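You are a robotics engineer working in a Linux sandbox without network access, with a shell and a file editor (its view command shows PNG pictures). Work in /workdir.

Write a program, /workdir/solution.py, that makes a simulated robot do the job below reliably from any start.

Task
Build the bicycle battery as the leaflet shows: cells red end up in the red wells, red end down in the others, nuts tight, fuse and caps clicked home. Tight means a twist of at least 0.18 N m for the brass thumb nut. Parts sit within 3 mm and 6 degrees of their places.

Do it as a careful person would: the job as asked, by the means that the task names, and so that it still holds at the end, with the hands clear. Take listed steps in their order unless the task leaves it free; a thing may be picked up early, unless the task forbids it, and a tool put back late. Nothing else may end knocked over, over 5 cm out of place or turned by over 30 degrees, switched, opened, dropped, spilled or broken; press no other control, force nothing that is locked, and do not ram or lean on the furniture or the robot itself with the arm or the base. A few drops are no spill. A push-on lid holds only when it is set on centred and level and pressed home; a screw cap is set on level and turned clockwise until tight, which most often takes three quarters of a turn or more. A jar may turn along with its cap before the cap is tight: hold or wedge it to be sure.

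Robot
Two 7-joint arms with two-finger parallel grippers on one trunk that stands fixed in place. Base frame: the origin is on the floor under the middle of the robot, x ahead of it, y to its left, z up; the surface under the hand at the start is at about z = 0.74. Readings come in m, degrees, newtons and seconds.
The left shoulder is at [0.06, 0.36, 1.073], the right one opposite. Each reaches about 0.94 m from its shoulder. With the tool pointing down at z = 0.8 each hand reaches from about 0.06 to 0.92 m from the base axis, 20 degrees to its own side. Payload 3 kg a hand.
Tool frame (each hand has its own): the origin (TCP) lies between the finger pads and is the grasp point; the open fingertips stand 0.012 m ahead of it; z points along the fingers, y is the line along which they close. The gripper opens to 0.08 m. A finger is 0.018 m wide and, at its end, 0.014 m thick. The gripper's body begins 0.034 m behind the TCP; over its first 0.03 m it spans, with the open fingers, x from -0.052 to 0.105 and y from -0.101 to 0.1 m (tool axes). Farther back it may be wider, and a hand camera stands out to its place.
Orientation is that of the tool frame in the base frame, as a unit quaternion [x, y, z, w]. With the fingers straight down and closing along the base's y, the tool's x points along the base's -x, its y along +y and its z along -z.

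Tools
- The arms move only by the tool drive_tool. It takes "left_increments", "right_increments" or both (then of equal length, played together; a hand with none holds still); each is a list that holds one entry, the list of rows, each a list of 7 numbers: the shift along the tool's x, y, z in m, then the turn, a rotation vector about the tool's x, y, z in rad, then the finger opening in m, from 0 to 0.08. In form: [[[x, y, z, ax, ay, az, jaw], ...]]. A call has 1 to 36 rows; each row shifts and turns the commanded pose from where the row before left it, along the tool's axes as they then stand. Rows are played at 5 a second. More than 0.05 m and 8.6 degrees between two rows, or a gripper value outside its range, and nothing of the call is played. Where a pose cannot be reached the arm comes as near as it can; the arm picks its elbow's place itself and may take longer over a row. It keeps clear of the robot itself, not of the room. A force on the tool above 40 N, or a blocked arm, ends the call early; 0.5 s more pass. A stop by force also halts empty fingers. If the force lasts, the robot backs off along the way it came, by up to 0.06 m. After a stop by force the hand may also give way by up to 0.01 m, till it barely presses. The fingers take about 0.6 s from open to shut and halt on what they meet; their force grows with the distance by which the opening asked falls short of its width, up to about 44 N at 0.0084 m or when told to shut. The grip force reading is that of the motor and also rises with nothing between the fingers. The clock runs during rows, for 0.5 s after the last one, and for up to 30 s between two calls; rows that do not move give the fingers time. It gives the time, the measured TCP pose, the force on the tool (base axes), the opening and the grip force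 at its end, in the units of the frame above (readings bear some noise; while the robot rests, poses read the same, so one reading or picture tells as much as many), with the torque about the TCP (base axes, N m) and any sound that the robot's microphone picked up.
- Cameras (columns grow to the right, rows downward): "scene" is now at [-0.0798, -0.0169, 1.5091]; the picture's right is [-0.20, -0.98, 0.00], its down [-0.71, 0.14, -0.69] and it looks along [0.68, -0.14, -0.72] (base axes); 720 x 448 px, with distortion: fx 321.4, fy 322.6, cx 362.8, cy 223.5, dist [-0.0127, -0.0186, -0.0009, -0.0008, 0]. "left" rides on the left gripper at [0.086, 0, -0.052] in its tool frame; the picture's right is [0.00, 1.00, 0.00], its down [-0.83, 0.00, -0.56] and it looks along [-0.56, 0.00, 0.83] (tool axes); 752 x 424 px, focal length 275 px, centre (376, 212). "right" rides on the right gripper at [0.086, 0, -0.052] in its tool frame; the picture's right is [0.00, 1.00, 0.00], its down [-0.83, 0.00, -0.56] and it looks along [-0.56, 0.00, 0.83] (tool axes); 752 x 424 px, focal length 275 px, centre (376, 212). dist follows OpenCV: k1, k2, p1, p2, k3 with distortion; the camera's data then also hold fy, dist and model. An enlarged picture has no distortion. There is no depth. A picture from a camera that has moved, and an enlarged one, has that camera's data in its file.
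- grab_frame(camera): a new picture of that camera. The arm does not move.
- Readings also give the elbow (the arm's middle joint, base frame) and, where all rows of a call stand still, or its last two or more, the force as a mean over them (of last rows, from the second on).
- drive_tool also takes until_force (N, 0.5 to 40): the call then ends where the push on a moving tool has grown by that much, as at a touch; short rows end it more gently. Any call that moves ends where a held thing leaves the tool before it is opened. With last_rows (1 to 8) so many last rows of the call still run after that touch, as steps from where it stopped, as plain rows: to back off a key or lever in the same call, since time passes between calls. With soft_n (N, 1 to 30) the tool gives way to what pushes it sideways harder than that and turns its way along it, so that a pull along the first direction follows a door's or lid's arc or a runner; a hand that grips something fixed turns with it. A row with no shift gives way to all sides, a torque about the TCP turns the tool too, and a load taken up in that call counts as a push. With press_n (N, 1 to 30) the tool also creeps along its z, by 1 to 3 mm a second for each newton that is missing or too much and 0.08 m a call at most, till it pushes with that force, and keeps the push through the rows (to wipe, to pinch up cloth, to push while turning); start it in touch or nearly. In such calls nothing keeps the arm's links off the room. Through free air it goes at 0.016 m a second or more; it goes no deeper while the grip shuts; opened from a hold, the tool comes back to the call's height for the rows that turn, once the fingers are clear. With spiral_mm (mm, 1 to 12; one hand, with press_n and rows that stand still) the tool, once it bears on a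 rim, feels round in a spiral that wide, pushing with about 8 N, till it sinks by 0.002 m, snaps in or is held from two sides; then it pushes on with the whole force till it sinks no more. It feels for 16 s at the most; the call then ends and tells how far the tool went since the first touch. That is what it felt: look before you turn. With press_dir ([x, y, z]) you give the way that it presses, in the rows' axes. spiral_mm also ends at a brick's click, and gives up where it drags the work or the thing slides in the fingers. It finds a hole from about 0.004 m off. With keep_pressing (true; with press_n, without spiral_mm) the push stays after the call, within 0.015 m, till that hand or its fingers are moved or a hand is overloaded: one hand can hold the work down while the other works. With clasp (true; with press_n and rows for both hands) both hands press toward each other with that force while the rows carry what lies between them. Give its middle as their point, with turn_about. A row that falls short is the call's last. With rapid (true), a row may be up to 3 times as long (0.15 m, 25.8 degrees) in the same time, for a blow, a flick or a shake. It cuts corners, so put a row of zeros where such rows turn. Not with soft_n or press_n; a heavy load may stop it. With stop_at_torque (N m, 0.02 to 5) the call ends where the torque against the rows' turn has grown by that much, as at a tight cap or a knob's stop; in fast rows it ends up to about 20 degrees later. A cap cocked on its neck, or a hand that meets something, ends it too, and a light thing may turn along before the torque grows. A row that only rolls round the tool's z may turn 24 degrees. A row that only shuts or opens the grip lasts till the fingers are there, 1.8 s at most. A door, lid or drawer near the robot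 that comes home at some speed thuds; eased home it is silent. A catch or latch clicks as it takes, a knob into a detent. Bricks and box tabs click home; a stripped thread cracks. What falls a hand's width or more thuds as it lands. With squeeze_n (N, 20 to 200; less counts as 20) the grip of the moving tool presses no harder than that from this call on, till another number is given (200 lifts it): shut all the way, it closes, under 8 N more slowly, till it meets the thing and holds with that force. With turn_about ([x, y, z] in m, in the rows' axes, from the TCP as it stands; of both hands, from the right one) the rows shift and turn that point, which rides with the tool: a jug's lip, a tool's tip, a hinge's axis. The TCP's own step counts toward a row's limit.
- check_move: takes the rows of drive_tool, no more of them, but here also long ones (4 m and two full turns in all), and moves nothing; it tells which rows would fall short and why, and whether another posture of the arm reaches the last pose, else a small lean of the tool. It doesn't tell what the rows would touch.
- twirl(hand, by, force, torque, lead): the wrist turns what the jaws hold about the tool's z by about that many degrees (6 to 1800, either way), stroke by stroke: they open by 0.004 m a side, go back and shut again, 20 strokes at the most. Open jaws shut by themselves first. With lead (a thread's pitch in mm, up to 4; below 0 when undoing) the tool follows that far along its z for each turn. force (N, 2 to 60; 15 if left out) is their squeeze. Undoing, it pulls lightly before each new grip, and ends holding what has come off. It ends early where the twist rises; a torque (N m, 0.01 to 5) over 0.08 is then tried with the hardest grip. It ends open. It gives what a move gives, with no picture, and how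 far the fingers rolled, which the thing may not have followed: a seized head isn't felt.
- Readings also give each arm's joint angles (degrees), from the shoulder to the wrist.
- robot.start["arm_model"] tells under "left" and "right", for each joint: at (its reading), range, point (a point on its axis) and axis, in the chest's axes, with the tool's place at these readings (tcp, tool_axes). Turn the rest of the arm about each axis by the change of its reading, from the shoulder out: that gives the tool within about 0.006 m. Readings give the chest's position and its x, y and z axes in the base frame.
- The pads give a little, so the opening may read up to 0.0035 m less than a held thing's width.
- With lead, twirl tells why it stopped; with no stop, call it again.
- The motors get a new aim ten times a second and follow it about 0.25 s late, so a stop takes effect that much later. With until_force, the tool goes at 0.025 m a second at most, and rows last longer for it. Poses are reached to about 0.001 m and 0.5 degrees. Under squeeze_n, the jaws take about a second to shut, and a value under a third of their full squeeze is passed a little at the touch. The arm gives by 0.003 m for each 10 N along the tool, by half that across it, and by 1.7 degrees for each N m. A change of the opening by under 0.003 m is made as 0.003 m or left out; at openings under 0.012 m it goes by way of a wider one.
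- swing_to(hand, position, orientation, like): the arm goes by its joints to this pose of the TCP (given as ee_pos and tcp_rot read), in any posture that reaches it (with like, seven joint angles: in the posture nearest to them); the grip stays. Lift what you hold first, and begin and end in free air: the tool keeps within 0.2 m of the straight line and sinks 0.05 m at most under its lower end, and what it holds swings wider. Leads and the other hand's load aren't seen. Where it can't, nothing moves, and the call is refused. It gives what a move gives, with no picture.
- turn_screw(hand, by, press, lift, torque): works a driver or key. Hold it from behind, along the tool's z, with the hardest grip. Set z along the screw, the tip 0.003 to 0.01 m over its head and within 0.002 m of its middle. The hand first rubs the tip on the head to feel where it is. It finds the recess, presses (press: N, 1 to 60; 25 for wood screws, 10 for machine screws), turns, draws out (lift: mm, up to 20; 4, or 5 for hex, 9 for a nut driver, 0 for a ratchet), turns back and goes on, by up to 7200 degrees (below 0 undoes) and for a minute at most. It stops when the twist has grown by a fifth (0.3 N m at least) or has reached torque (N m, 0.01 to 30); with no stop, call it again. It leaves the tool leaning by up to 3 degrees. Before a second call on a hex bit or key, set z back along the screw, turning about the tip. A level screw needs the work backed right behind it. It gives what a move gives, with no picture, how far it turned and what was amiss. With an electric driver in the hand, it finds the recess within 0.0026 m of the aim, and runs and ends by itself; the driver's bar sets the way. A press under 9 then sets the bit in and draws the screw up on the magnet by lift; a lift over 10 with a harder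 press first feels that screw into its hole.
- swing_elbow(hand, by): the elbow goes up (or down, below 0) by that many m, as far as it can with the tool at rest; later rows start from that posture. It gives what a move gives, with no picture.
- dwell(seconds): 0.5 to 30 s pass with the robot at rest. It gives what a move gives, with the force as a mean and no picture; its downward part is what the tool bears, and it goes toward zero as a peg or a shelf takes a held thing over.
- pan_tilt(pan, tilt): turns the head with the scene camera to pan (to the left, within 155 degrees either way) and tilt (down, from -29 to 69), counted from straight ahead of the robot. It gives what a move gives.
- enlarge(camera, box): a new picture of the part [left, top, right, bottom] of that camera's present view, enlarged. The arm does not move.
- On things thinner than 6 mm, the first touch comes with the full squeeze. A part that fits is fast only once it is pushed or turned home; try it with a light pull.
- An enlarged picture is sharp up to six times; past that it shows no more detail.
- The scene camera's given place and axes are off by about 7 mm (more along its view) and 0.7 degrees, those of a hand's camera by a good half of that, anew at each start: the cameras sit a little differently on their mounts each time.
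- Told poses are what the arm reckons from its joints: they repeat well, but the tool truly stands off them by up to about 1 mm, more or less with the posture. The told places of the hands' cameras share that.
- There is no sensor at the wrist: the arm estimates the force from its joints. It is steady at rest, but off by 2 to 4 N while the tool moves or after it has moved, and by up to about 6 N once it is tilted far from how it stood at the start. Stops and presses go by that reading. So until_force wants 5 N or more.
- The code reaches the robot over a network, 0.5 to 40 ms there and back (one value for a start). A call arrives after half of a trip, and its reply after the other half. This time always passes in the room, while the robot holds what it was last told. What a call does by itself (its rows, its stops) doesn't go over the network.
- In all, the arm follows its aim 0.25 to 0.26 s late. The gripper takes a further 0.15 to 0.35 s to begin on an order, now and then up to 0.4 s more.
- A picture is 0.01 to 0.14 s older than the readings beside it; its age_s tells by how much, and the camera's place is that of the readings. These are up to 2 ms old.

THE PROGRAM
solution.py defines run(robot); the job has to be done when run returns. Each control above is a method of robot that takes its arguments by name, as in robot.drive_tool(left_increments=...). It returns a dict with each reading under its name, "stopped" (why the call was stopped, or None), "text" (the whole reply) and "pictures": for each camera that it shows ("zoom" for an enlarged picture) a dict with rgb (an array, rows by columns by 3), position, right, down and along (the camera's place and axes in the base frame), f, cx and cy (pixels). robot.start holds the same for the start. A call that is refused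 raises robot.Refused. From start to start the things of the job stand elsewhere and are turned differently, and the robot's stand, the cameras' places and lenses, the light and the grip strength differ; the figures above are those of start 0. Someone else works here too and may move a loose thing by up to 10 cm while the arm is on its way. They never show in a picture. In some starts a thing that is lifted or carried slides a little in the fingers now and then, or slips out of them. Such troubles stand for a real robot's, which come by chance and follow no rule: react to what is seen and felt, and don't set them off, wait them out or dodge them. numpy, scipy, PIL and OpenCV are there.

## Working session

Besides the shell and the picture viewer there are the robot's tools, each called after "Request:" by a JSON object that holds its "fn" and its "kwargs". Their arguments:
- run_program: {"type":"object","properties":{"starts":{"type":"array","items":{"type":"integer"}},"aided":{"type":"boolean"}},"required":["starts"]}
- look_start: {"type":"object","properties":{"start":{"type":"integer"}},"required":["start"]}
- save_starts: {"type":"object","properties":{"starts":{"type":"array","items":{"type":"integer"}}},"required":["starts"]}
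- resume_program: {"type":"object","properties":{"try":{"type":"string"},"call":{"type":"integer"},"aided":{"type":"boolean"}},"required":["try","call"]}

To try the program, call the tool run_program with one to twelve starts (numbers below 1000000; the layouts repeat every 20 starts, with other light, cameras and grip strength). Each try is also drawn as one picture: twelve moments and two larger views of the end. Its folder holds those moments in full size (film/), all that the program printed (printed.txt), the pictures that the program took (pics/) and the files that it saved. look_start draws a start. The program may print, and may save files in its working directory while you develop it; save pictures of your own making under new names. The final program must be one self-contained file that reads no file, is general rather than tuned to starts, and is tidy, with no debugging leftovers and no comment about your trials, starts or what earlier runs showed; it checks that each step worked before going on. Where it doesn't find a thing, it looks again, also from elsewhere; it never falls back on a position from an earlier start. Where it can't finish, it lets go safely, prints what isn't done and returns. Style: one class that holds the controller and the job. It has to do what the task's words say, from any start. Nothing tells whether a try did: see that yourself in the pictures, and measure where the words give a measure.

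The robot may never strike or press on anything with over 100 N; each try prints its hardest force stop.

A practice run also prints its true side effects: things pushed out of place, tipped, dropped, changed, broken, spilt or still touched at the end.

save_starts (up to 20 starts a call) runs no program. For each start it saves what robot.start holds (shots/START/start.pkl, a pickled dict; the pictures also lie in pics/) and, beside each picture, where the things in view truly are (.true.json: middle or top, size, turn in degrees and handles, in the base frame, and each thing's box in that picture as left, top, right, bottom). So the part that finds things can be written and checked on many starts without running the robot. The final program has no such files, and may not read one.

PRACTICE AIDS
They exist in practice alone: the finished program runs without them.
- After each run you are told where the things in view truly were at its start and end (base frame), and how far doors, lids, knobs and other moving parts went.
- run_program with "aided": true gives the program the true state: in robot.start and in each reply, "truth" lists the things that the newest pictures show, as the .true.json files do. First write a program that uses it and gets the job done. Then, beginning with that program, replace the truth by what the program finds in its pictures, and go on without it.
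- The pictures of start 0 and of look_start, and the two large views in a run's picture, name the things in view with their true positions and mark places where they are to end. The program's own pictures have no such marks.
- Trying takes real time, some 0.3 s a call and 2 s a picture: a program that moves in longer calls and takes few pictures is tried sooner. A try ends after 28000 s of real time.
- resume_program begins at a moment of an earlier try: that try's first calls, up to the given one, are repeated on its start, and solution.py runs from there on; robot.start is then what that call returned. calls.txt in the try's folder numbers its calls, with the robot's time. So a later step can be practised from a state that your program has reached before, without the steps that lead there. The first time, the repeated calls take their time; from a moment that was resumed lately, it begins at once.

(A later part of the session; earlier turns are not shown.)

```bash
cd /workdir; cat src/c_parts.py src/d_arm.py
```

```text
# ------------------------------------------------------------------------------------- the hand

HANDS = {"left": 1, "right": -1}
LENS = np.array([[0, -0.8290, -0.5592, 86], [1, 0, 0, 0], [0, -0.5592, 0.8290, -52], [0, 0, 0, 1]])
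LENS_F, LENS_SIZE = 275.0, np.array([752, 424])
ENDS = (-1, 1)


def fingers(jaw, margin=0.0):
    """The two fingers in the tool frame."""
    return [box(width + 2 * margin, thick + 2 * margin, low, high + margin, y=side * (jaw + thick) / 2)
            for side in ENDS for width, thick, low, high in ((18, 14, -8, 12), (21, 26, -40, -8))]


def hand_points(jaw):
    """Points on the fingers, the gripper's body, its camera and the wrist, with a little room."""
    points = [(x, side * (jaw / 2 + y), z) for side in ENDS for x in (-8, 0, 8)
              for y, z in ((0, 13), (6, 13), (12, 13), (14, 6), (0, 0), (17, -4), (22, -12), (26, -24))]
    points += grid(range(-24, 25, 8), np.linspace(-100, 100, 26), [-30])
    points += grid(range(-52, -30, 7), range(-48, 49, 8), [-41])
    points += grid(range(56, 106, 7), range(-24, 25, 8), [-43]) + grid([110], range(-24, 25, 8), (-55, -70))
    points += grid((-32, 32), np.linspace(-100, 100, 26), [-50]) + grid((-24, 0, 24), (-104, 104), (-50, -80))
    points += ring(62, -75, 32) + ring(65, -130, 24) + ring(130, -200, 32)
    return np.array(points, float)


# ------------------------------------------------------------------------------------- the parts

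TABLE, TRAY_TOP, WOOD_TOP = 740.0, 745.5, 757.0
PITCH, STUD_X, POST_X = 25.0, 74.0, 21.0
WELLS = [(PITCH * (a - 2), PITCH * (b - 0.5), (a + b) % 2 == 0) for a in range(5) for b in range(2)]

SHAPE = {
    "leaflet": [box(431, 322, -2, 0, y=161)],
    "base": [box(176, 59, 0, 7.8), box(169.3, 52.7, 7.8, 30)]
            + [rod(3.95, 30, 120.8, e * STUD_X) for e in ENDS] + [rod(3.05, 122, 122, e * STUD_X) for e in ENDS]
            + [rod(11.8 if red else 11.45, 30, 30, x, y) for x, y, red in WELLS],
    "red cell": [rod(10.5, 0.8, 68.4), rod(8.45, -0.1, -0.1), rod(5.3, 69.3, 69.3)],
    "blue cell": [rod(10.5, 1.6, 69.2), rod(5.3, 0.7, 0.7), rod(8.45, 70, 70)],
    "spacer": [rod(8, 0, 36), rod(4.5, 0, 0), rod(4.5, 36, 36)],
    "holder": [box(169.3, 52.6, 0, 12)] + [rod(5.2, 12, 12, e * STUD_X) for e in ENDS]
              + [rod(11.7, 12, 12, x, y) for x, y, _ in WELLS],
    "board": [box(166, 48, 0, 8), box(24, 10, 8, 16), box(16, 3.3, 16, 16)]
             + [rod(4.5, 8, 8, e * STUD_X) for e in ENDS]
             + [box(10.3, 7.4, 8.2, 8.2, PITCH * k, e * 16.5) for k in range(-2, 3) for e in ENDS],
    "fuse": [box(18.9, 5.2, 6.6, 19)] + [box(5.4, 0.8, 0, 6.6, e * 4.6) for e in ENDS],
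    "cover": [box(176, 59.6, 0, 107)] + [rod(4.4, 107, 107, e * STUD_X) for e in ENDS]
             + [rod(r, low, high, e * POST_X) for e in ENDS
                for r, low, high in ((6.35, 107, 113), (5.6, 114, 114), (2.6, 114, 114))],
    "nut": [rod(11.7, 0, 11.8), rod(4.3, -0.2, -0.2), rod(4.3, 12, 12)],
    "cap": [rod(9.8, 0, 13.2), rod(9, 14, 14)],
}

# The leaflet's steps: each part with its seat in the base's frame. A "red cell" is one that is to
# stand red end up, a "blue cell" one that is to stand red end down.
STEPS = ([("red cell", at(x, y, 8)) for x, y, red in WELLS if red]
         + [("blue cell", at(x, y, 8)) for x, y, red in WELLS if not red]
         + [("spacer", at(e * STUD_X, 0, 30)) for e in ENDS]
         + [("holder", at(z=66)), ("board", at(z=78)), ("fuse", at(z=87.4)), ("cover", at(z=8))]
         + [("nut", at(e * STUD_X, 0, 115)) for e in ENDS]
         + [("cap", at(e * POST_X, 0, 115)) for e in ENDS])
SITS_ON = {"fuse": "board", "cap": "cover"}

# How a part is handled. height: the grasp point over its underside; play: the room around it in
# the open jaws; slack: how much higher it may be taken; entry: how far over its seat it first
# meets the battery; drop: how far over its seat it may be let go; lean: how far the tool may lean
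# at the seat; aside: how far it is held to the side so that the camera sees the battery.
Handling = namedtuple("Handling", "height play squeeze slack entry drop lean aside push stands")
HANDLING = {
    "red cell": Handling(69, 10, 30, 1, 22, 17, 25, 0, 7, 0),
    "blue cell": Handling(69, 10, 30, 1, 22, 17, 25, 0, 7, 0),
    "spacer": Handling(39, 12, 30, 1, 92, 45, 25, 0, 7, 0),
    "holder": Handling(13.5, 10, 30, 5, 56, 8, 30, 115, 7, 0),
    "board": Handling(21, 10, 30, 1, 44, 4, 25, 115, 7, 0),
    "fuse": Handling(20, 12, 40, 2.5, 7, 6, 50, 0, 10, 5.5),
    "cover": Handling(101, 18, 40, 1, 82, 1, 25, 170, 7, 0),
    "nut": Handling(13.5, 12, 40, 1, 7, 1, 4, 0, 6, 8),
    "cap": Handling(14, 12, 30, 1, 7, 1, 25, 0, 12, 8),
}


def symmetries(kind):
    """The turns about its own z that leave a part as it is."""
    return [at(yaw=yaw) for yaw in range(0, 360, 15 if SHAPE[kind][0].round else 180)]


Grip = namedtuple("Grip", "tool width cost")


def grips(kind):
    """The ways to hold a part: the tool's pose in the part's frame, the jaws' width, a cost."""
    body, height = SHAPE[kind][kind == "board"], HANDLING[kind].height
    result = []
    if body.round or kind == "fuse":
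        middle = (body.low + body.high) / 2
        for lean in (0, 20, -20, 45, -45, 90, -90, 135, -135):
            z = middle + (height - middle) * max(0, math.cos(math.radians(lean)))
            result.append(Grip(at(z=z) @ downward(90, lean), 2 * body.half_x, 1 + min(abs(lean), 30) / 5))
    if kind == "fuse":
        for turn, lean, face in product((0, 22, -22, 68, -68, 90), (70, 90, 110), ENDS):
            tool = at(z=10) @ pose(turn=(0, turn, 0)) @ downward(90, face * lean)
            result.append(Grip(tool, 19 if turn in (0, 90) else 24, 8 if turn == 0 else 10 if turn == 90 else 14))
    if not body.round:
        shifts = {"holder": (0, 25, -25, 50, -50), "cover": (0, 45, -45)}.get(kind, [0])
        rolls = (0, 11, -11, 22, -22) if kind == "holder" else [0]
        for shift, lean, roll in product(shifts, (0, 12, -12, 24, -24), rolls):
            deeper = body.half_y * abs(math.sin(math.radians(roll))) - 8 * abs(math.sin(math.radians(lean)))
            tool = at(shift, 0, height - deeper) @ pose(turn=(roll, 0, 0)) @ downward(0, lean)
            result.append(Grip(tool, 2 * body.half_y, abs(shift) / 12 + abs(lean) / 5 + abs(roll) / 1.5))
            if kind == "board":
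                result.append(Grip(at(z=1.5, yaw=90) @ tool, 2 * body.half_x, 3 + abs(lean) / 5))
    return result


# --------------------------------------------------------------------------- how the things look

# Ranges of hue, saturation and brightness, with the table's green brought to TABLE_COLOUR.
TABLE_COLOUR = np.array([89, 112, 88])
COLOURS = {
    "table": (72, 175, 0.08, 0.48, 0.15, 0.8),
    "green": (110, 160, 0.42, 1, 0.12, 9),
    "dark": (-60, 300, 0, 1, 0, 0.28),
    "red": (-25, 14, 0.38, 1, 0.2, 9),
    "orange": (14, 42, 0.55, 1, 0.55, 9),
    "wood": (17, 40, 0.3, 0.7, 0.3, 9),
    "brass": (20, 85, 0.12, 1, 0.3, 9),
    "yellow": (42, 78, 0.2, 1, 0.5, 9),
    "blue": (175, 225, 0.22, 1, 0.15, 9),
    "white": (-60, 300, 0, 0.24, 0.62, 9),
    "grey": (-60, 300, 0, 0.22, 0.31, 0.85),
}

# A way in which a thing may be found: its pose over a point of the table, the turns to try, how
# uncertain that pose is, and the spots at which it shows colours (after "no": doesn't show them).
Look = namedtuple("Look", "kind rest yaws spread spots")
LEVEL, RACKED, ASKEW = (6, 6, 1, 0.1, 0.1, 6), (6, 6, 3, 0.1, 0.1, 6), (8, 8, 10, 12, 12, 4)
HALF_TURN, FULL_TURN = range(0, 180, 4), range(0, 360, 15)


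def sideways(kind):
    """A part lying on its side over the origin."""
    body = SHAPE[kind][0]
    return at(z=body.half_y) @ pose(turn=(90, 0, 0)) @ at(z=-(body.low + body.high) / 2)


def red_end(z):
    return {"red": ring(8, z), "white grey dark": ring(2, z, 4), "no red": ring(16, z)}


def blue_end(z):
    return {"blue": ring(9.7, z), "white grey": ring(5, z) + ring(1, z, 4), "no white": ring(14, z)}


def cell_side(red, blue):
    return {"red": grid((-5, 5), [0], [red]), "blue": grid((-5, 5), [0], blue),
            "no red blue": grid((-17, 17), [0], (8, 35, 62))}


LEAFLET = Look("leaflet", pose(turn=(57, 0, 0)), range(-130, -49, 2), (12, 12, 1, 1, 1, 2), {
    "white grey": grid(range(-200, 201, 50), (6, 45), [0]) + grid((-210, 210), (25, 65), [0]),
    "table dark": grid(range(-200, 201, 50), [-14], [0]) + grid((-226, 226), (10, 40, 70), [0]),
    "no table": grid(range(-175, 176, 50), (10, 30), [0])})

# What is found by one list of looks is taken out of the pictures before the next is tried.
LOOKS = [[
    Look("cover", at(), HALF_TURN, LEVEL, {
        "dark grey": border(82, 24, 107) + grid((-45, 0, 45), [0], [107]),
        "grey white red": [(x + e * POST_X, y, z) for e in ENDS for x, y, z in ring(4, 114, 4)],
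        "dark": [(x + e * POST_X, y, z) for e in ENDS for x, y, z in ring(12, 107, 4)]}),
    Look("holder", at(z=12), HALF_TURN, ASKEW, {
        "orange wood": grid((-80, -68, 68, 80), (-18, -9, 9, 18), [12])
                       + grid((-37.5, -12.5, 12.5, 37.5), (-22, 0, 22), [12]),
        "no orange": border(91, 33, 12),
        "no wood": [(x, y, 12) for x, y, _ in WELLS]}),
    Look("board", at(z=12), HALF_TURN, ASKEW, {
        "green": grid((-78, -63, 63, 78), (-18, -9, 9, 18), [8]) + grid((-37, -12, 12, 37), (-17, 17), [8]),
        "no green": border(90, 31, 8) + grid((-8, 0, 8), [0], [16])}),
], [
    Look("red cell", at(z=4), [0], RACKED, red_end(69.3)),
    Look("blue cell", at(z=4), [0], RACKED, blue_end(70)),
], [
    Look("spacer", at(), [0], LEVEL, {
        "white": ring(6.3, 36), "no white": ring(1, 36, 4), "no white wood": ring(12, 36)}),
    Look("nut", at(), [0], LEVEL, {
        "brass white": ring(8, 12), "dark table": ring(1, 12, 4), "table dark": ring(19, 12)}),
    Look("cap", at(), [0], LEVEL, {"red": ring(7, 14) + ring(2, 14, 4), "no red blue": ring(15, 14)}),
    Look("fuse", sideways("fuse"), FULL_TURN, LEVEL, {
        "yellow": grid((-6, 0, 6), [2.6], (9.5, 16)), "white grey": grid((-4.6, 4.6), [0], [3.5]),
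        "no yellow wood": grid((-15, 15), [2.6], [13]) + grid((-5, 5), [2.6], (0, 24))}),
    Look("fuse", at(z=8.4), FULL_TURN[:12], (6, 6, 2, 3, 2, 10), {
        "yellow": grid((-7, -3.5, 0, 3.5, 7), [0], [19]), "wood": grid((-18, 18), (-12, 0, 12), [6.6]),
        "no yellow": border(14, 10, 19)}),
], [
    Look("red cell", sideways("red cell"), FULL_TURN, LEVEL, cell_side(63, (8, 28, 48))),
    Look("blue cell", sideways("blue cell"), FULL_TURN, LEVEL, cell_side(7, (22, 42, 62))),
    Look("red cell", pose((0, 0, 70), (180, 0, 0)), [0], LEVEL, blue_end(0)),
    Look("blue cell", pose((0, 0, 70), (180, 0, 0)), [0], LEVEL, red_end(0.7)),
    Look("spacer", sideways("spacer"), FULL_TURN[:12], LEVEL, {
        "white": grid((-4, 4), [0], (4, 13, 23, 32)),
        "table dark": grid((-14, 14), [0], (6, 30)) + grid([0], [0], (-8, 44))}),
    Look("cap", sideways("cap"), FULL_TURN, LEVEL, {
        "red": grid((-7, 0, 7), [0], (3, 11)), "no red": grid((-14, 14), [0], [7]) + grid([0], [0], (-5, 19))}),
]]


def battery_look(built, last):
    """How the battery looks with these steps built; last is its pose when it was last seen."""
    tops = [(x, y, 78 if any(norm(seat[:2, 3] - (x, y)) < 1 for _, seat in built) else 30, red)
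            for x, y, red in WELLS]
    spots = {"grey white blue" if built else "grey white": border(80, 24, 30) + grid((-68, 68), (-15, 15), [30]),
             "red": [(x, y + e * 7, z) for x, y, z, red in tops if red for e in ENDS],
             "no red": [(x, y, z) for x, y, z, red in tops if not red]}
    for (kind, seat), look in product(built, LOOKS[0]):
        if kind == look.kind:
            spots = {colours: carry(seat, places) for colours, places in look.spots.items()}
    yaws = range(0, 360, 4) if last is None else yaw_of(last) + np.arange(-88, 89, 4)
    return Look("base", at(), yaws, LEVEL, spots)


# -------------------------------------------------------------------------------------- the arms


class Arm:
    """The kinematics of one arm, from the robot's own model of it."""

    def __init__(self, model, chest):
        self.rest = np.array(model["at"], float)
        self.limits = np.array(model["range"], float)
        self.points = carry(chest, 1000 * np.array(model["point"]))
        self.axes = np.array(model["axis"]) @ chest[:3, :3].T
        self.axes /= np.linalg.norm(self.axes, axis=1, keepdims=True)
        self.tool = pose(1000 * np.array(model["tcp"]))
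        self.tool[:3, :3] = Rotation.from_matrix(np.array(model["tool_axes"]).T).as_matrix()
        self.tool = chest @ self.tool
        self.shoulder = self.points[0]
        self.senses = np.sign(self.axes[[0, 6], 2])

    def forward(self, joints):
        """For rows of joint angles: the tool's poses and the joints' points and axes."""
        turn, shift = np.tile(np.eye(3), (len(joints), 1, 1)), np.zeros((len(joints), 3))
        points, axes = [], []
        for point, axis, angle in zip(self.points, self.axes, (joints - self.rest).T):
            points.append(turn @ point + shift)
            axes.append(turn @ axis)
            turn = turn @ Rotation.from_rotvec(angle[:, None] * axis, degrees=True).as_matrix()
            shift = points[-1] - turn @ point
        tools = np.tile(np.eye(4), (len(joints), 1, 1))
        tools[:, :3, :3], tools[:, :3, 3] = turn, shift
        return tools @ self.tool, np.stack(points, 1), np.stack(axes, 1)

    def bearing(self, tcp):
        return math.degrees(math.atan2(tcp[1, 3] - self.shoulder[1], tcp[0, 3] - self.shoulder[0]))

    def heading(self, tcp):
        """The tool's yaw, counted the way that the wrist can turn to it."""
        middle = self.bearing(tcp) + self.senses[1] * self.limits[6].mean()
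        return middle + wrap(yaw_of(tcp) - middle)

    def solve(self, goals):
        """Easy postures for the goals, and by how many degrees each keeps off the joints' limits."""
        goals = np.array(goals)
        joints = np.array([[self.senses[0] * self.bearing(g), 25, 0, 105, 0, 45,
                            self.senses[1] * (self.heading(g) - self.bearing(g))] for g in goals])
        low, high = self.limits[:, 0].copy(), self.limits[:, 1]
        low[3] = 28
        for ease in [0.3] * 24 + [0] * 6:
            tools, points, axes = self.forward(joints)
            turn = Rotation.from_matrix(goals[:, :3, :3] @ tools[:, :3, :3].transpose(0, 2, 1)).as_rotvec()
            miss = np.c_[(goals - tools)[:, :3, 3] / 300, turn]
            slope = np.concatenate([np.cross(axes, tools[:, None, :3, 3] - points) / 300, axes], 2)
            wish = np.maximum(low + 35 - joints, 0) - np.maximum(joints - high + 35, 0)
            wish = ease * np.radians(2 * wish - joints * (0, 0, 1, 0, 0.5, 0, 0))
            pull = np.linalg.solve(slope.transpose(0, 2, 1) @ slope + 0.003 * np.eye(6),
                                   (miss - np.einsum("nj,njk->nk", wish, slope))[..., None])
            step = np.degrees(wish + (slope @ pull)[..., 0])
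            joints += step / np.maximum(np.abs(step).max(1, keepdims=True) / 20, 1)
            joints = np.clip(joints, low, high)
        room = np.minimum(joints - low, high - joints).min(1)
        return joints, np.where(np.linalg.norm(miss, axis=1) < 0.004, room, -1.0)

    def drawn_in(self, tcp):
        """The same attitude of the tool, at a distance from the shoulder at which the arm moves freely."""
        out = tcp[:2, 3] - self.shoulder[:2]
        return at(*(out * (560 / norm(out) - 1))) @ tcp

    def path(self, start, goal, step, turn=8.4):
        """Poses from start to goal, a row apart."""
        first, last = self.heading(start), self.heading(goal)
        leaning = at(yaw=-first) @ start
        lean = twist(inv(leaning) @ at(yaw=-last) @ goal)[3:]
        shift = goal[:3, 3] - start[:3, 3]
        count = max(1, math.ceil(max(norm(shift) / step, (abs(last - first) + norm(lean)) / turn)))
        poses = []
        for share in np.arange(1, count + 1) / count:
            poses.append(at(yaw=first + share * (last - first)) @ leaning @ pose(turn=share * lean))
            poses[-1][:3, 3] = start[:3, 3] + share * shift
        return poses
```

```bash
cd /workdir; cat src/c_survey.py; cat mk; cat dev/log.py dev/lg.py dev/br dev/ed.py
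```

```text
# ------------------------------------------------------------------------------ finding the parts

CELL, MAP_CORNER, MAP_SIZE = 2.0, np.array([60.0, -760.0]), (540, 760)


def map_index(points):
    """The row and column of the table's map under each point."""
    index = np.round((points[..., :2] - MAP_CORNER) / CELL).astype(int)
    return tuple(np.moveaxis(np.clip(index, 0, np.array(MAP_SIZE) - 1), -1, 0))


class Thing:
    """A thing of the job, where it was last seen."""

    def __init__(self, kind, frame, spread=LEVEL, shape=None, quality=1.0):
        self.kind, self.pose, self.spread, self.quality = kind, frame, spread, quality
        self.shape = shape or SHAPE[kind]

    @property
    def middle(self):
        return corners(self.pose, self.shape[:1]).mean(0)

    @property
    def body(self):
        return self.pose, self.shape

    def locate(self, views, bodies=(), reach=4.0, good=0.8):
        """Fits the thing near its pose; one that may lie askew is tried at several slants."""
        best = Fit(self.pose, 0.0, 0)
        for slant in [(0, 0), (20, 0), (-20, 0), (0, 9), (0, -9)] if self.spread is ASKEW else [(0, 0)]:
            if best.support < good:
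                guess = self.pose @ pose(turn=(*slant, 0))
                best = max(best, fit(views, self.shape, guess, self.spread, reach, bodies), key=lambda f: f.support)
        return best


class TopView:
    """The colours in a wide picture and its enlarged parts, laid out as a map of the table."""

    def __init__(self, views):
        self.views, self.labels, self.layers = views, [], {}
        wide = views[0]
        some = wide.rgb[::4, ::4].reshape(-1, 3)
        green = some[some[:, 1] > np.maximum(some[:, 0], some[:, 2]) + 3]
        gain = TABLE_COLOUR / np.median(green, 0) if len(green) > 100 else 1.0
        for view in views:
            pixels = np.mgrid[4:view.rgb.shape[0]:8, 4:view.rgb.shape[1]:8][::-1].transpose(1, 2, 0)
            same = sample(wide.rgb, (pixels - view.centre) * wide.f / view.f + wide.centre)
            exposure = np.median(same) / max(np.median(sample(view.rgb, pixels)), 1)
            self.labels.append(self.label(view.rgb * np.float32(gain * exposure)))
        self.remove([(wide.tcp, fingers(wide.jaw))])
        green = cv2.morphologyEx(self.shows(TABLE, "table"), cv2.MORPH_OPEN, np.ones((7, 7)))
        patches = [p for p in cv2.findContours(green, cv2.RETR_EXTERNAL, cv2.CHAIN_APPROX_SIMPLE)[0]
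                   if cv2.contourArea(p) > 1000]
        self.table = np.zeros(MAP_SIZE, np.uint8)
        if patches:
            cv2.fillConvexPoly(self.table, cv2.convexHull(np.vstack(patches)), 1)

    @staticmethod
    def label(rgb):
        """For each pixel a bit for each of the COLOURS that it has. Blue comes in thin rings and is widened."""
        hsv = cv2.cvtColor(cv2.GaussianBlur(rgb, (3, 3), 0.7) / 255, cv2.COLOR_RGB2HSV)
        hsv[..., 0] = (hsv[..., 0] + 60) % 360 - 60
        labels = np.zeros(rgb.shape[:2], np.uint16)
        for bit, (name, limits) in enumerate(COLOURS.items()):
            shown = cv2.inRange(hsv, limits[::2], limits[1::2])
            if name not in ("table", "green", "dark"):
                shown[labels & 1 > 0] = 0
            if name == "blue":
                shown = cv2.dilate(shown, np.ones((3, 3)))
            labels[shown > 0] |= 1 << bit
        return labels

    def remove(self, bodies):
        """Takes bodies out of the map, so that nothing else is found in their place."""
        solids = [(frame, p) for frame, shape in bodies for p in shape if p.high > p.low]
        for (view, labels), (frame, p) in product(zip(self.views, self.labels), solids):
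            wider = p._replace(half_x=p.half_x + 2, half_y=p.half_y + 2)
            pixels = view.project(carry(frame, outline([wider], np.zeros(3), 6)[0]))
            cv2.fillConvexPoly(labels, cv2.convexHull(np.clip(pixels, -9999, 9999).astype(np.int32)), 0)
        self.layers = {}

    def shows(self, z, colours):
        """The map of where things at this height have one of the colours."""
        z = 2 * round(z / 2)
        if z not in self.layers:
            self.layers[z] = np.zeros(MAP_SIZE, np.uint16)
            plane = np.array([[0, CELL, MAP_CORNER[0]], [CELL, 0, MAP_CORNER[1]], [0, 0, z], [0, 0, 1]])
            for view, labels in zip(self.views, self.labels):
                lens = np.array([[view.f, 0, view.centre[0]], [0, view.f, view.centre[1]], [0, 0, 1]])
                cv2.warpPerspective(labels, lens @ inv(view.camera)[:3] @ plane, MAP_SIZE[::-1], self.layers[z],
                                    cv2.INTER_NEAREST | cv2.WARP_INVERSE_MAP, cv2.BORDER_TRANSPARENT)
        bits = sum(1 << bit for bit, name in enumerate(COLOURS) if name in colours.split())
        return (self.layers[z] & bits > 0).astype(np.uint8)

    def matches(self, look):
        """The poses in which the colours suit a look, the best first, each with its score."""
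        groups = [(colours, carry(look.rest, spots)) for colours, spots in look.spots.items()]
        pad = int(max(np.linalg.norm(spots[:, :2], axis=1).max() for _, spots in groups) / CELL) + 2
        maps = [[np.pad(self.shows(TABLE + z, colours), pad) for z in spots[:, 2]] for colours, spots in groups]
        best, turns = np.zeros(MAP_SIZE, np.float32), np.zeros(MAP_SIZE, np.float32)
        for yaw in look.yaws:
            score = np.float32(self.table)
            for (colours, spots), shown in zip(groups, maps):
                places = np.round(carry(at(yaw=yaw), spots)[:, :2] / CELL).astype(int) + pad
                share = np.float32(1 / len(spots)) * sum(
                    one[i:i + MAP_SIZE[0], j:j + MAP_SIZE[1]] for one, (i, j) in zip(shown, places))
                score *= 1 - share if colours.startswith("no") else share
            score = cv2.GaussianBlur(score, (3, 3), 0.5)
            turns[score > best] = yaw
            best = np.maximum(best, score)
        while best.max() > 0.2:
            i, j = np.unravel_index(best.argmax(), MAP_SIZE)
            yield float(best[i, j]), at(*(MAP_CORNER + CELL * np.array([i, j])), TABLE, turns[i, j]) @ look.rest
            cv2.circle(best, (int(j), int(i)), max(6, pad // 2), 0, -1)

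    def find(self, look, most, shape=None):
        """Things that may be there in this look, rated by colours, edges and how steeply they are seen."""
        for score, guess in islice(self.matches(look), most + 3):
            thing = Thing(look.kind, guess, look.spread, shape)
            found = thing.locate(self.views[1:] or self.views, reach=0.7 * look.spread[0])
            if found.count < 20 or not self.views[0].inside(self.views[0].project(thing.middle)):
                found = thing.locate(self.views[:1], reach=0.7 * look.spread[0])
            thing.pose = found.pose
            sight = self.views[0].camera[:3, 3] - thing.middle
            thing.quality = math.sqrt(score * sight[2] / norm(sight)) * found.support
            yield thing


def find_things(tops, looks, wanted, trust, shape=None):
    """The likeliest things of these looks, up to the wanted number of each kind."""
    seen = [thing for look in looks if wanted[look.kind] > 0 for top in tops
            for thing in top.find(look, wanted[look.kind], shape)]
    chosen = []
    for thing in sorted(seen, key=lambda t: -t.quality * trust(t)):
        if (thing.quality * trust(thing) > 0.42 and wanted[thing.kind] > 0
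                and all(norm((t.middle - thing.middle)[:2]) > 18 for t in chosen)):
            chosen.append(thing)
            wanted[thing.kind] -= 1
    for top in tops:
        top.remove([thing.body for thing in chosen])
    return chosen


class Terrain:
    """How high things stand over each place of the table."""

    def __init__(self, bodies, wood):
        self.height, self.wood, self.widened = np.full(MAP_SIZE, TABLE, np.float32), wood, {}
        for frame, shape in bodies:
            rows, columns = map_index(corners(frame, shape))
            cells = np.mgrid[rows.min():rows.max() + 1, columns.min():columns.max() + 1].reshape(2, -1)
            feet = np.c_[MAP_CORNER + CELL * cells.T, np.full(cells.shape[1], TABLE)]
            tops = TABLE + 400 * cut(frame, shape, feet, feet + (0, 0, 400))
            self.height[tuple(cells)] = np.maximum(self.height[tuple(cells)], tops)

    def lift(self, frames, points, margin):
        """For each frame, how far it must rise for its points to be over all that is within the margin."""
        if margin not in self.widened:
            size = 2 * round(margin / CELL) + 1
            disc = cv2.getStructuringElement(cv2.MORPH_ELLIPSE, (size, size))
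            wood = np.float32(self.wood * (WOOD_TOP if margin > 2 else TRAY_TOP))
            self.widened[margin] = cv2.dilate(np.maximum(self.height, wood), disc)
        frames = np.array(frames)
        points = points @ frames[:, :3, :3].transpose(0, 2, 1) + frames[:, None, :3, 3]
        return np.maximum((self.widened[margin][map_index(points)] - points[..., 2]).max(1), 0)


#!/bin/bash
cd /workdir; cat src/*.py "$@" > solution.py; python3 -m py_compile solution.py


import pickle, sys, time, traceback
np.set_printoptions(precision=2, suppress=True, linewidth=220)
LOG={'views':[],'fits':[],'states':[]}; CALLS=[0]; QUIET=[False]
_fit=fit
def fit(views,shape,guess,spread,reach,bodies=(),axes=np.eye(4),mount_spread=None):
    r=_fit(views,shape,guess,spread,reach,bodies,axes,mount_spread)
    if not QUIET[0]:
        f=sys._getframe(1)
        while f.f_code.co_name in('locate','<listcomp>','<genexpr>'): f=f.f_back
        LOG['fits'].append(dict(tag=f.f_code.co_name,views=[v.n for v in views],shape=[tuple(p) for p in shape],guess=guess,pose=r.pose,support=r.support,count=r.count,spread=tuple(spread),reach=reach,axes=axes,mount=views[0].mount,bodies=[(a,[tuple(p) for p in b]) for a,b in bodies]))
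        d=twist(inv(guess)@r.pose)
        print(f"      fit#{len(LOG['fits'])-1} {f.f_code.co_name} v{views[-1].n} s={r.support:.2f} n={r.count} d={r.pose[:3,3]-guess[:3,3]} r={d[3:]}")
    return r
class Counting:
    def __init__(s,r): s.r=r; s.start=r.start; s.Refused=r.Refused
    def __getattr__(s,n):
        def call(**k):
            CALLS[0]+=1
            try: return getattr(s.r,n)(**k)
            except s.Refused as e: print('   REFUSED',n,e); raise
        return call
KEEP=('mount','calibrated','out','base','wood','free','doubts','jaw')
class Dev(Job):
    def p(s,*a): print(f"[{s.reading['time_s']:.0f}s c{CALLS[0]}]",*a)
    def picture(s,hand,window=None):
        v=super().picture(hand,window); v.n=len(LOG['views']); d=dict(v.__dict__)
        d['rgb']=cv2.imencode('.jpg',v.rgb.astype(np.uint8),[cv2.IMWRITE_JPEG_QUALITY,96,cv2.IMWRITE_JPEG_SAMPLING_FACTOR,cv2.IMWRITE_JPEG_SAMPLING_FACTOR_444])[1]; d['call']=CALLS[0]; d['tag']=sys._getframe(2).f_code.co_name
        LOG['views'].append(d); return v
    def note(s,reply):
        super().note(reply)
        t=[l for l in reply['text'].split('\n') if l and not l.startswith(('left_','right_','chest','head','time_s','right joints','left joints','stopped in row'))]
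        if t: print('      >>',[l[:200] for l in t])
    def play(s,h,poses,**k):
        ok=super().play(h,poses,**k); f=sys._getframe(1)
        while f.f_code.co_name in('move','roll','set_jaw'): f=f.f_back
        if not ok or k: print(f"      play c{CALLS[0]} {f.f_code.co_name} {h} ok={ok} {k} z={s.tcp(h)[2,3]:.1f} err={s.tcp(h)[:3,3]-poses[-1][:3,3]} rot={twist(inv(poses[-1])@s.tcp(h))[3:]} F={s.reading[h+'_contact_force']} T={s.reading[h+'_ft_torque']} jaw={s.opening(h):.1f} {str(s.reading['stopped'])[:90]}")
        return ok
    def swing(s,h,g):
        q=s.reading[h+'_joint angles']; super().swing(h,g); s.p('   swing',h,q,'->',s.reading[h+'_joint angles'])
    def identify(s):
        QUIET[0]=True; t=time.process_time()
        try: m=super().identify()
        finally: QUIET[0]=False
        s.p(f'identify {time.process_time()-t:.0f}s missing',dict(+m),'base',None if s.base is None else (s.base[:2,3],round(yaw_of(s.base),1)))
        print('      '+' '.join(f"{t.kind[:3]}{t.quality*100:.0f}({t.middle[0]:.0f},{t.middle[1]:.0f})" for t in s.things)); s.snap('identify'); return m
    def calibrate(s):
        super().calibrate(); s.p('calibrated',{h:twist(m) for h,m in s.mount.items()}); s.snap('calibrated')
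    def grasp(s,h,thing,grip):
        s.p('GRASP',thing.kind,h,'at',thing.middle,'tilt %.0f slant %.0f'%(tilt_of(thing.pose),slant_of(s.tcp(h))),'grip',twist(grip.tool)[:3],'q',np.round(s.reading[h+'_joint angles'])); super().grasp(h,thing,grip)
    def insert(s,way,step):
        s.p('INSERT',step[0],step[1][:2,3],'cost %.1f lift %.1f slant %.0f'%(way.cost,way.lift,slant_of(way.tool)),'held',(s.load.pose@at(z=HANDLING[step[0]].height))[:3,3]); super().insert(way,step)
    def set_down(s,*a):
        s.p('SET DOWN',s.load.kind); super().set_down(*a); s.snap('set down')
    def confirm(s,h,step):
        super().confirm(h,step); s.p('DONE',step[0],len(s.built),'base',s.base[:2,3],round(yaw_of(s.base),1)); s.snap('done '+step[0])
    def snap(s,tag):
        st={k:getattr(s,k) for k in KEEP}; st.update(things=[(t.kind,t.pose,t.spread is ASKEW) for t in s.things],built=[[x is b for x in STEPS].index(True) for b in s.built],load=s.load and tuple(s.load))
        import zlib
        LOG['states'].append((CALLS[0],tag,zlib.compress(pickle.dumps(st))))
    def restore(s,blob):
        import zlib,base64
        st=pickle.loads(zlib.decompress(base64.b64decode(blob)))
        for k in KEEP: setattr(s,k,st[k])
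        s.things=[Thing(k,p,ASKEW if a else LEVEL) for k,p,a in st['things']]; s.built=[STEPS[i] for i in st['built']]; s.todo=[x for i,x in enumerate(STEPS) if i not in st['built']]
        s.load=st['load'] and Load(*st['load'])
        first=[True]; survey=s.survey
        def skip():
            if first[0] and s.loose(): first[0]=False
            else: survey()
        s.survey=skip
STATE=None; EXPERIMENT=None
def run(robot):
    j=Dev(Counting(robot)); t=time.time()
    if STATE: j.restore(STATE)
    try: EXPERIMENT(j) if EXPERIMENT else j.run()
    except Exception: traceback.print_exc(file=sys.stdout)
    finally: pickle.dump(LOG,open('log.pkl','wb')); j.p('END real %.0fs cpu %.0fs'%(time.time()-t,time.process_time()))
exec(open('/workdir/dev/sv.py').read())
import zlib,base64
class Run:
    def __init__(s,run):
        s.dir=glob.glob(f'/workdir/runs/{run}*')[0]; L=pickle.load(open(s.dir+'/log.pkl','rb')); s.views,s.fits,s.states=L['views'],L['fits'],L['states']
        for f in s.fits: f['shape']=[Prism(*p) for p in f['shape']]; f['bodies']=[(a,[Prism(*p) for p in b]) for a,b in f['bodies']]
    def view(s,n,mount=None):
        d=dict(s.views[n]); d['rgb']=cv2.imdecode(d['rgb'],1); v=mkview(d)
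        if mount is not None: v.mount=mount
        return v
    def fv(s,k): return [s.view(n,s.fits[k]['mount']) for n in s.fits[k]['views']]
    def draw(s,k):
        f=s.fits[k]; v=s.fv(k)[-1]; im=u8(v); _,px,n=v.edges(f['pose'],f['shape'],f['bodies'])
        if len(px):
            off,ok=v.step_near(px,n,3)
            for u,g in zip(px,ok&(abs(off)<1.5)): cv2.circle(im,tuple(np.round(u*16).astype(int)),18,(0,255,255) if g else (255,0,255),-1,cv2.LINE_AA,4)
        return im
    def show(s,items,cols=2,scale=1):
        mont([u8(s.view(int(k[1:]))) if str(k)[0]=='v' else s.draw(int(k)) for k in items],'/workdir/v/a.png',cols=cols,scale=scale,labels=[k if str(k)[0]=='v' else f"#{k} {s.fits[int(k)]['tag']} {s.fits[int(k)]['support']:.2f}" for k in items])
    def state(s,call): return [b for c,t,b in s.states if c==call][-1]
if __name__=='__main__' and len(sys.argv)>2 and sys.argv[0].endswith('lg.py'):
    R=Run(sys.argv[1])
    if sys.argv[2]=='state': open('/tmp/state.py','w').write('\nSTATE=%r\n'%base64.b64encode(R.state(int(sys.argv[3]))))
    else: it=sys.argv[2:]; R.show(it,2 if len(it)<=6 else 3,1 if len(it)<=6 else .68)
#!/bin/bash
# brief log: one line per step
python3 - "$@" <<'P'
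import sys,re,glob
for f in sorted(glob.glob(f'/workdir/runs/{sys.argv[1]}*/printed.txt')):
    print('==',f); line=''
    for l in open(f):
        l=l.rstrip()
        m=re.match(r'\s+fit#(\d+) (\w+) v\d+ s=([\d.]+) n=(\d+) d=\[(.*?)\] r=\[(.*?)\]',l)
        if m:
            d=[float(x) for x in m[5].split()]
            line+=f" {m[2][0].upper()}{m[1]}:{float(m[3])*100:.0f}"+(f"(z{d[2]:.1f})" if m[2][0]=='h' else f"({max(map(abs,d)):.1f})"); continue
        if l.startswith('      play'):
            if 'ok=False' in l: line+=' STOP['+l.split()[2]+' '+re.search(r'z=[\d.]+',l)[0]+']'
            continue
        if l.startswith('      >>'): line+=' '+l.strip()[3:70]; continue
        if 'GRASP' in l: m=re.search(r'GRASP (.*?) (left|right).*tilt (\d+) slant (\d+)',l); line+=f" <{m[2][0]} sl{m[4]}>"; continue
        if 'INSERT' in l: line+=' <in '+re.search(r'lift \S+',l)[0][5:]+'>'; continue
        if 'swing' in l: line+=' SWING'; continue
        if 'DONE' in l: print(l.split(' base')[0],line); line=''; continue
        if l.startswith('      ') and '(' in l and len(sys.argv)<3: continue
        if line: print('   ',line); line=''
        print(l[:200])
P
def sub(p,a,b):
    s=open(p).read(); assert s.count(a)==1,(p,a,s.count(a)); open(p,'w').write(s.replace(a,b))
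def meth(name,new,p='/workdir/src/e_job.py'):
    """replace a whole method"""
    import re
    s=open(p).read(); m=re.search(r'^    def '+name+r'\(.*?(?=^    def |^    # ---|^    @|^\S|\Z)',s,re.S|re.M); assert m,name
    tail=m.group(0)[len(m.group(0).rstrip('\n')):]
    open(p,'w').write(s[:m.start()]+(new.strip('\n')+tail if new else '')+s[m.end():])
G='/workdir/src/a_geometry.py'; V='/workdir/src/b_view.py'; S='/workdir/src/c_survey.py'; P='/workdir/src/c_parts.py'; J='/workdir/src/e_job.py'; A='/workdir/src/d_arm.py'
```

```bash
cd /workdir; sed -n 1,300p src/e_job.py
```

```text
# --------------------------------------------------------------------------------------- the job

CLEAR = 885.0  # over this height there is nothing on the table but the leaflet
LOOKOUTS = [[("left", 520, 180), ("right", 520, -240)],
            [("right", 690, -220), ("left", 690, 160)],
            [("left", 480, -50), ("right", 480, 20)],
            [("right", 400, -430), ("left", 400, 380)]]
TILES = [None] + [(94 + 282 * u, 159 * v, 376 + 282 * u, 159 + 159 * v) for u in (0, 1) for v in (0, 1)]
MARGINS = {20: 0, 10: 1, 5: 3, 2: 8}  # room around the hand, and the cost of having no more

Load = namedtuple("Load", "hand kind pose width")
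Way = namedtuple("Way", "cost frame tool lift")


class Trouble(Exception):
    """A step went wrong; the table is looked over before it is tried again."""


class Job:
    """Controls the robot and builds the battery."""

    def __init__(self, robot):
        self.robot, self.reading, self.heard = robot, dict(robot.start), ""
        chest = pose(1000 * np.array(self.reading["chest position"]))
        self.arm = {hand: Arm(self.reading["arm_model"][hand], chest) for hand in HANDS}
        self.jaw = {hand: self.opening(hand) for hand in HANDS}
        self.mount = {hand: np.eye(4) for hand in HANDS}
        self.calibrated, self.out = False, set(HANDS)
        self.todo, self.built, self.things = list(STEPS), [], []
        self.base = self.load = None
        self.wood = self.free = np.zeros(MAP_SIZE, bool)
        self.doubts, self.balked, self.sweeps = [], [], []

    def run(self):
        tries, sure = 0, False
        while self.todo and tries < 12:
            left, tries = len(self.todo), tries + 1
            try:
                if not sure or not (self.load or self.loose()):
                    self.survey()
                sure = True
                self.advance()
            except (Trouble, self.robot.Refused) as trouble:
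                print(f"{self.todo[0][0]}: {trouble}")
                sure = False
            if len(self.todo) < left:
                tries, self.balked = 0, []
        self.finish()

    def advance(self):
        """Brings the next part to its seat, or to a place from which that can be done."""
        if self.base is None:
            raise Trouble("the base is not found")
        if not self.calibrated:
            self.calibrate()
        elif self.load:
            self.put()
        elif self.loose():
            self.take()
        else:
            self.search_seats()

    def finish(self):
        try:
            if self.load:
                self.set_down(self.rests())
        except (Trouble, self.robot.Refused):
            self.let_go()
        try:
            for hand in list(self.out):
                self.park(hand)
        except (Trouble, self.robot.Refused) as trouble:
            print(trouble)
        missing = [f"{count} x {kind}" for kind, count in Counter(kind for kind, _ in self.todo).items()]
        print("Not done: " + ", ".join(missing) if missing else "The battery is built.")

    # ------------------------------------------------------------------------------- readings

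    def note(self, reply):
        self.reading.update(reply)
        self.heard += "".join(line for line in reply["text"].splitlines() if line.startswith("heard"))

    def tcp(self, hand):
        frame = pose(1000 * np.array(self.reading[hand + "_ee_pos"], float))
        frame[:3, :3] = Rotation.from_quat(self.reading[hand + "_tcp_rot"]).as_matrix()
        return frame

    def opening(self, hand):
        return float(np.clip(1000 * self.reading[hand + "_gripper_width"], 0, 80))

    def clicked(self):
        return "snap" in self.heard or "click" in self.heard

    def picture(self, hand, window=None):
        if window is None:
            picture = self.robot.grab_frame(camera=hand)["pictures"][hand]
        else:
            picture = self.robot.enlarge(camera=hand, box=[int(v) for v in window])["pictures"]["zoom"]
        return View(picture, hand, self.tcp(hand), self.opening(hand), self.mount[hand])

    def close_up(self, hand, *bodies, rim=8.0):
        """An enlarged picture that shows the bodies and a rim around them."""
        points = np.vstack([corners(*body) for body in bodies])
        local = carry(inv(self.tcp(hand) @ LENS @ self.mount[hand]), points)
        depth = np.maximum(local[:, 2:], 20)
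        low = np.clip((LENS_F * (local[:, :2] - rim) / depth).min(0) + LENS_SIZE / 2, 0, LENS_SIZE)
        high = np.clip((LENS_F * (local[:, :2] + rim) / depth).max(0) + LENS_SIZE / 2, 0, LENS_SIZE)
        size = np.round(LENS_SIZE * np.clip(((high - low) / LENS_SIZE).max(), 0.22, 1))
        corner = np.round(np.clip((low + high - size) / 2, 0, LENS_SIZE - size))
        return self.picture(hand, None if size[0] > 700 else [*corner, *(corner + size)])

    # --------------------------------------------------------------------------------- moving

    def play(self, hand, poses, **options):
        """Drives the tool through poses a row apart. Tells whether it got to the last."""
        moves = [twist(inv(a) @ b) for a, b in zip([self.tcp(hand), *poses], poses)]
        rows = [[*map(float, move[:3] / 1000), *map(math.radians, move[3:]), self.jaw[hand] / 1000] for move in moves]
        for first in range(0, len(rows), 36):
            self.note(self.robot.drive_tool(**{hand + "_increments": [rows[first:first + 36]]}, **options))
            error = twist(inv(poses[first:first + 36][-1]) @ self.tcp(hand))
            if self.reading["stopped"] or norm(error[:3]) > 10 or norm(error[3:]) > 4:
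                return False
        return True

    def move(self, hand, *goals, step=45.0, **options):
        poses = [self.tcp(hand)]
        for goal in goals:
            poses += self.arm[hand].path(poses[-1], goal, step)
        return self.play(hand, poses[1:] + poses[-1:], **options)

    def set_jaw(self, hand, opening, **options):
        self.jaw[hand] = float(min(opening, 80))
        self.play(hand, [self.tcp(hand)] * 2, **options)

    def settle(self, hand, goal):
        """Brings the tool to a pose close by as exactly as the arm can."""
        for _ in range(4):
            error = twist(inv(goal) @ self.tcp(hand))
            if norm((self.tcp(hand) - goal)[:2, 3]) < 0.3 and norm(error[:3]) < 1 and norm(error[3:]) < 0.35:
                break
            self.move(hand, raised(goal, 1.5), goal)

    def swing(self, hand, goal):
        """Goes to a pose in free air by the joints, into an easy posture."""
        self.note(self.robot.swing_to(
            hand=hand, position=(goal[:3, 3] / 1000).tolist(), like=self.arm[hand].solve([goal])[0][0].tolist(),
            orientation=Rotation.from_matrix(goal[:3, :3]).as_quat().tolist()))

    def bulk(self, hand):
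        """Points on a hand and its load, in the tool frame."""
        if not self.holds(hand):
            return hand_points(self.jaw[hand])
        shell = outline(SHAPE[self.load.kind], np.zeros(3), 8)[0]
        return np.r_[hand_points(self.load.width), carry(self.load.pose, shell)]

    def aloft(self, hand, frame):
        """A tool's pose, raised till the hand and its load are over the things on the table."""
        return raised(frame, max(0, CLEAR - carry(frame, self.bulk(hand))[:, 2].min()))

    def rise(self, hand):
        start, goal = self.tcp(hand), self.aloft(hand, self.tcp(hand))
        if goal[2, 3] > start[2, 3] + 8:
            self.move(hand, raised(start, 3), raised(start, 8), goal, step=20)
            self.check_load()
            if self.tcp(hand)[2, 3] < goal[2, 3] - 10:
                raise Trouble("the hand can't rise")

    def travel(self, hand, goal, jaw=None, parking=False):
        """Goes over everything to a pose aloft of the goal, with the other hand out of the way."""
        for other in set() if parking else self.out - {hand}:
            self.park(other)
        self.out.add(hand)
        self.rise(hand)
        self.jaw[hand] = self.jaw[hand] if jaw is None else float(min(jaw, 80))
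        arm, goal = self.arm[hand], self.aloft(hand, goal)
        if np.abs(arm.solve([self.tcp(hand)])[0][0] - self.reading[hand + "_joint angles"]).max() > 35:
            self.move(hand, raised(self.aloft(hand, self.tcp(hand)), 50))
            self.swing(hand, self.tcp(hand))
        stops = [self.tcp(hand), goal]
        if arm.solve(arm.path(*stops, 45))[1].min() < 3:
            stops[1:1] = [arm.drawn_in(stop) for stop in stops]
        path = [frame for leg in zip(stops, stops[1:]) for frame in arm.path(*leg, 15)]
        lift = self.terrain().lift(path, self.bulk(hand), 20).max()
        stops = [raised(stop, lift + 5) for stop in stops] + [goal] if lift > 0 else stops[1:]
        arrived = self.move(hand, *stops)
        self.check_load()
        if not arrived:
            self.balked.append((hand, goal))
            raise Trouble(f"the {hand} arm didn't get there")

    def park(self, hand):
        self.travel(hand, at(330, HANDS[hand] * 560, 1150) @ downward(HANDS[hand] * 30), parking=True)
        self.out.discard(hand)

    # ------------------------------------------------------------------------ what stands where

    def holds(self, hand):
        return self.load is not None and self.load.hand == hand

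    def loose(self):
        """The parts on the table that suit the next step."""
        return [thing for thing in self.things if thing.kind == self.todo[0][0]]

    def seats(self):
        return [step for step in self.todo if step[0] == self.todo[0][0]]

    def battery(self):
        return SHAPE["base"] + [prism for kind, seat in self.built for prism in placed(SHAPE[kind], seat)]

    def bodies(self, but=None):
        bodies = [thing.body for thing in self.things if thing is not but]
        return bodies if self.base is None else bodies + [(self.base, self.battery())]

    def terrain(self, but=None):
        return Terrain(self.bodies(but), self.wood)

    def survey(self):
        """Looks over the table, from more places while a big thing or the next part is missing."""
        self.sweeps = []
        for lookouts in LOOKOUTS:
            for hand, x, y in lookouts:
                if not self.holds(hand):
                    lens = downward(0, 28) @ LENS
                    self.travel(hand, at(*((x, y, 1340) - lens[:3, 3])) @ downward(0, 28), jaw=80)
                    self.sweeps.append([self.picture(hand, tile) for tile in TILES])
            missing = self.identify()
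            if not any(missing[kind] for kind in ("leaflet", "base", "cover", "holder", "board", self.todo[0][0])):
                return
        if missing["base"]:
            raise Trouble("the base is not found")

    def identify(self):
        """Finds the things in the survey's pictures. Tells how many of each kind are missing."""
        tops = [TopView(views) for views in self.sweeps]
        wanted = Counter(["leaflet", "base"] + [kind for kind, _ in self.todo[self.load is not None:]])
        self.things = find_things(tops, [LEAFLET], wanted, self.trust)
        for base in find_things(tops, [battery_look(self.built, self.base)], wanted, self.trust, self.battery()):
            self.base = base.pose
        for looks in LOOKS:
            self.things += find_things(tops, looks, wanted, self.trust)
        free = np.max([top.shows(TABLE, "table") & top.table for top in tops], 0)
        wood = np.max([top.shows(WOOD_TOP - 6, "wood orange") & top.table for top in tops], 0)
        self.free = cv2.morphologyEx(free, cv2.MORPH_CLOSE, np.ones((3, 3))) > 0
        self.wood = cv2.morphologyEx(wood * ~self.free, cv2.MORPH_OPEN, np.ones((3, 3))) > 0
        return wanted

    def trust(self, thing):
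        """Less for a thing at a place where a close look has shown none of its kind."""
        return 0.8 ** sum(kind == thing.kind and norm((place - thing.middle)[:2]) < 15 for kind, place in self.doubts)

    def calibrate(self):
        """Finds how each hand's camera sits on its mount, from pictures of the base."""
        for hand in sorted(HANDS, key=lambda hand: hand not in self.out):
            arm, views = self.arm[hand], []
            bearing, away = arm.bearing(self.base), norm(self.base[:2, 3] - arm.shoulder[:2])
            for turn, height, back in ((0, 230, 150), (-85, 270, 0), (-85, 160, 0), (85, 160, 0), (85, 270, 0)):
                place = at(*arm.shoulder[:2], TABLE + height, bearing) @ at(min(away - 20, 720) - back)
                tool = place @ downward(turn)
                self.travel(hand, raised(tool, self.terrain().lift([tool], self.bulk(hand), 20)[0]), jaw=80)
                views.append(self.close_up(hand, (self.base, SHAPE["base"]), rim=15))
            found = Fit(self.base, 0, 0)
            for reach in (10, 2):
                found = fit(views, SHAPE["base"], at(*found.pose[:2, 3], TABLE, yaw_of(found.pose)),
                            (10, 10, 0.05, 0.05, 0.05, 3), reach, mount_spread=(4, 4, 5, 0.5, 0.5, 0.5))
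            if min(fit([view], SHAPE["base"], found.pose, [0.01] * 6, 0).support for view in views) < 0.3:
                raise Trouble("the base is not where it was seen")
            self.base, self.mount[hand] = found.pose, views[0].mount
        for view in sum(self.sweeps, []):
            view.mount = self.mount[view.hand]
        self.identify()
        self.calibrated = True

    def locate_battery(self, view, kind):
        """Fits the battery. Gives its pose by the part on which a part of this kind sits."""
        others = [thing.body for thing in self.things]
        if self.holds(view.hand):
            others.append((view.tcp @ self.load.pose, SHAPE[self.load.kind]))
        whole = fit([view], self.battery(), self.base, (3, 3, 0.3, 0.05, 0.05, 2), 4, others)
        if whole.support < 0.35:
            raise Trouble("the battery is not where it was seen")
        parts = [(name, placed(SHAPE[name], seat)) for name, seat in [("base", at())] + self.built]
        host = SITS_ON.get(kind, "base")
        others += [(whole.pose, shape) for name, shape in parts if name != host]
        found = fit([view], dict(parts)[host], whole.pose, (0.6, 0.6, 0.2, 0.05, 0.05, 0.4), 1.2, others)
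        self.base = at(*whole.pose[:2, 3], TABLE, yaw_of(whole.pose))
        return at(*found.pose[:2, 3], TABLE, yaw_of(found.pose))

    # ------------------------------------------------------------------------------- planning

    def ways(self, kind, frames, holds, terrain, seating):
        """For each hand and grip, the best way to be at a part that is in one of these poses."""
        handling, options, best = HANDLING[kind], [], {}
        most_lift, most_slant = (handling.drop, handling.lean) if seating else (handling.slack, 50)
        for index, grip in enumerate(holds):
            tools = [(frame, frame @ grip.tool) for frame in frames if slant_of(frame @ grip.tool) <= most_slant]
            if not tools:
                continue
            slants = np.radians([slant_of(tool) for _, tool in tools])
            floor = np.maximum(TABLE + 13 * np.cos(slants) + 8 * np.sin(slants) - [t[2, 3] for _, t in tools], 0)
            points = hand_points(min(grip.width + handling.play, 80))
```

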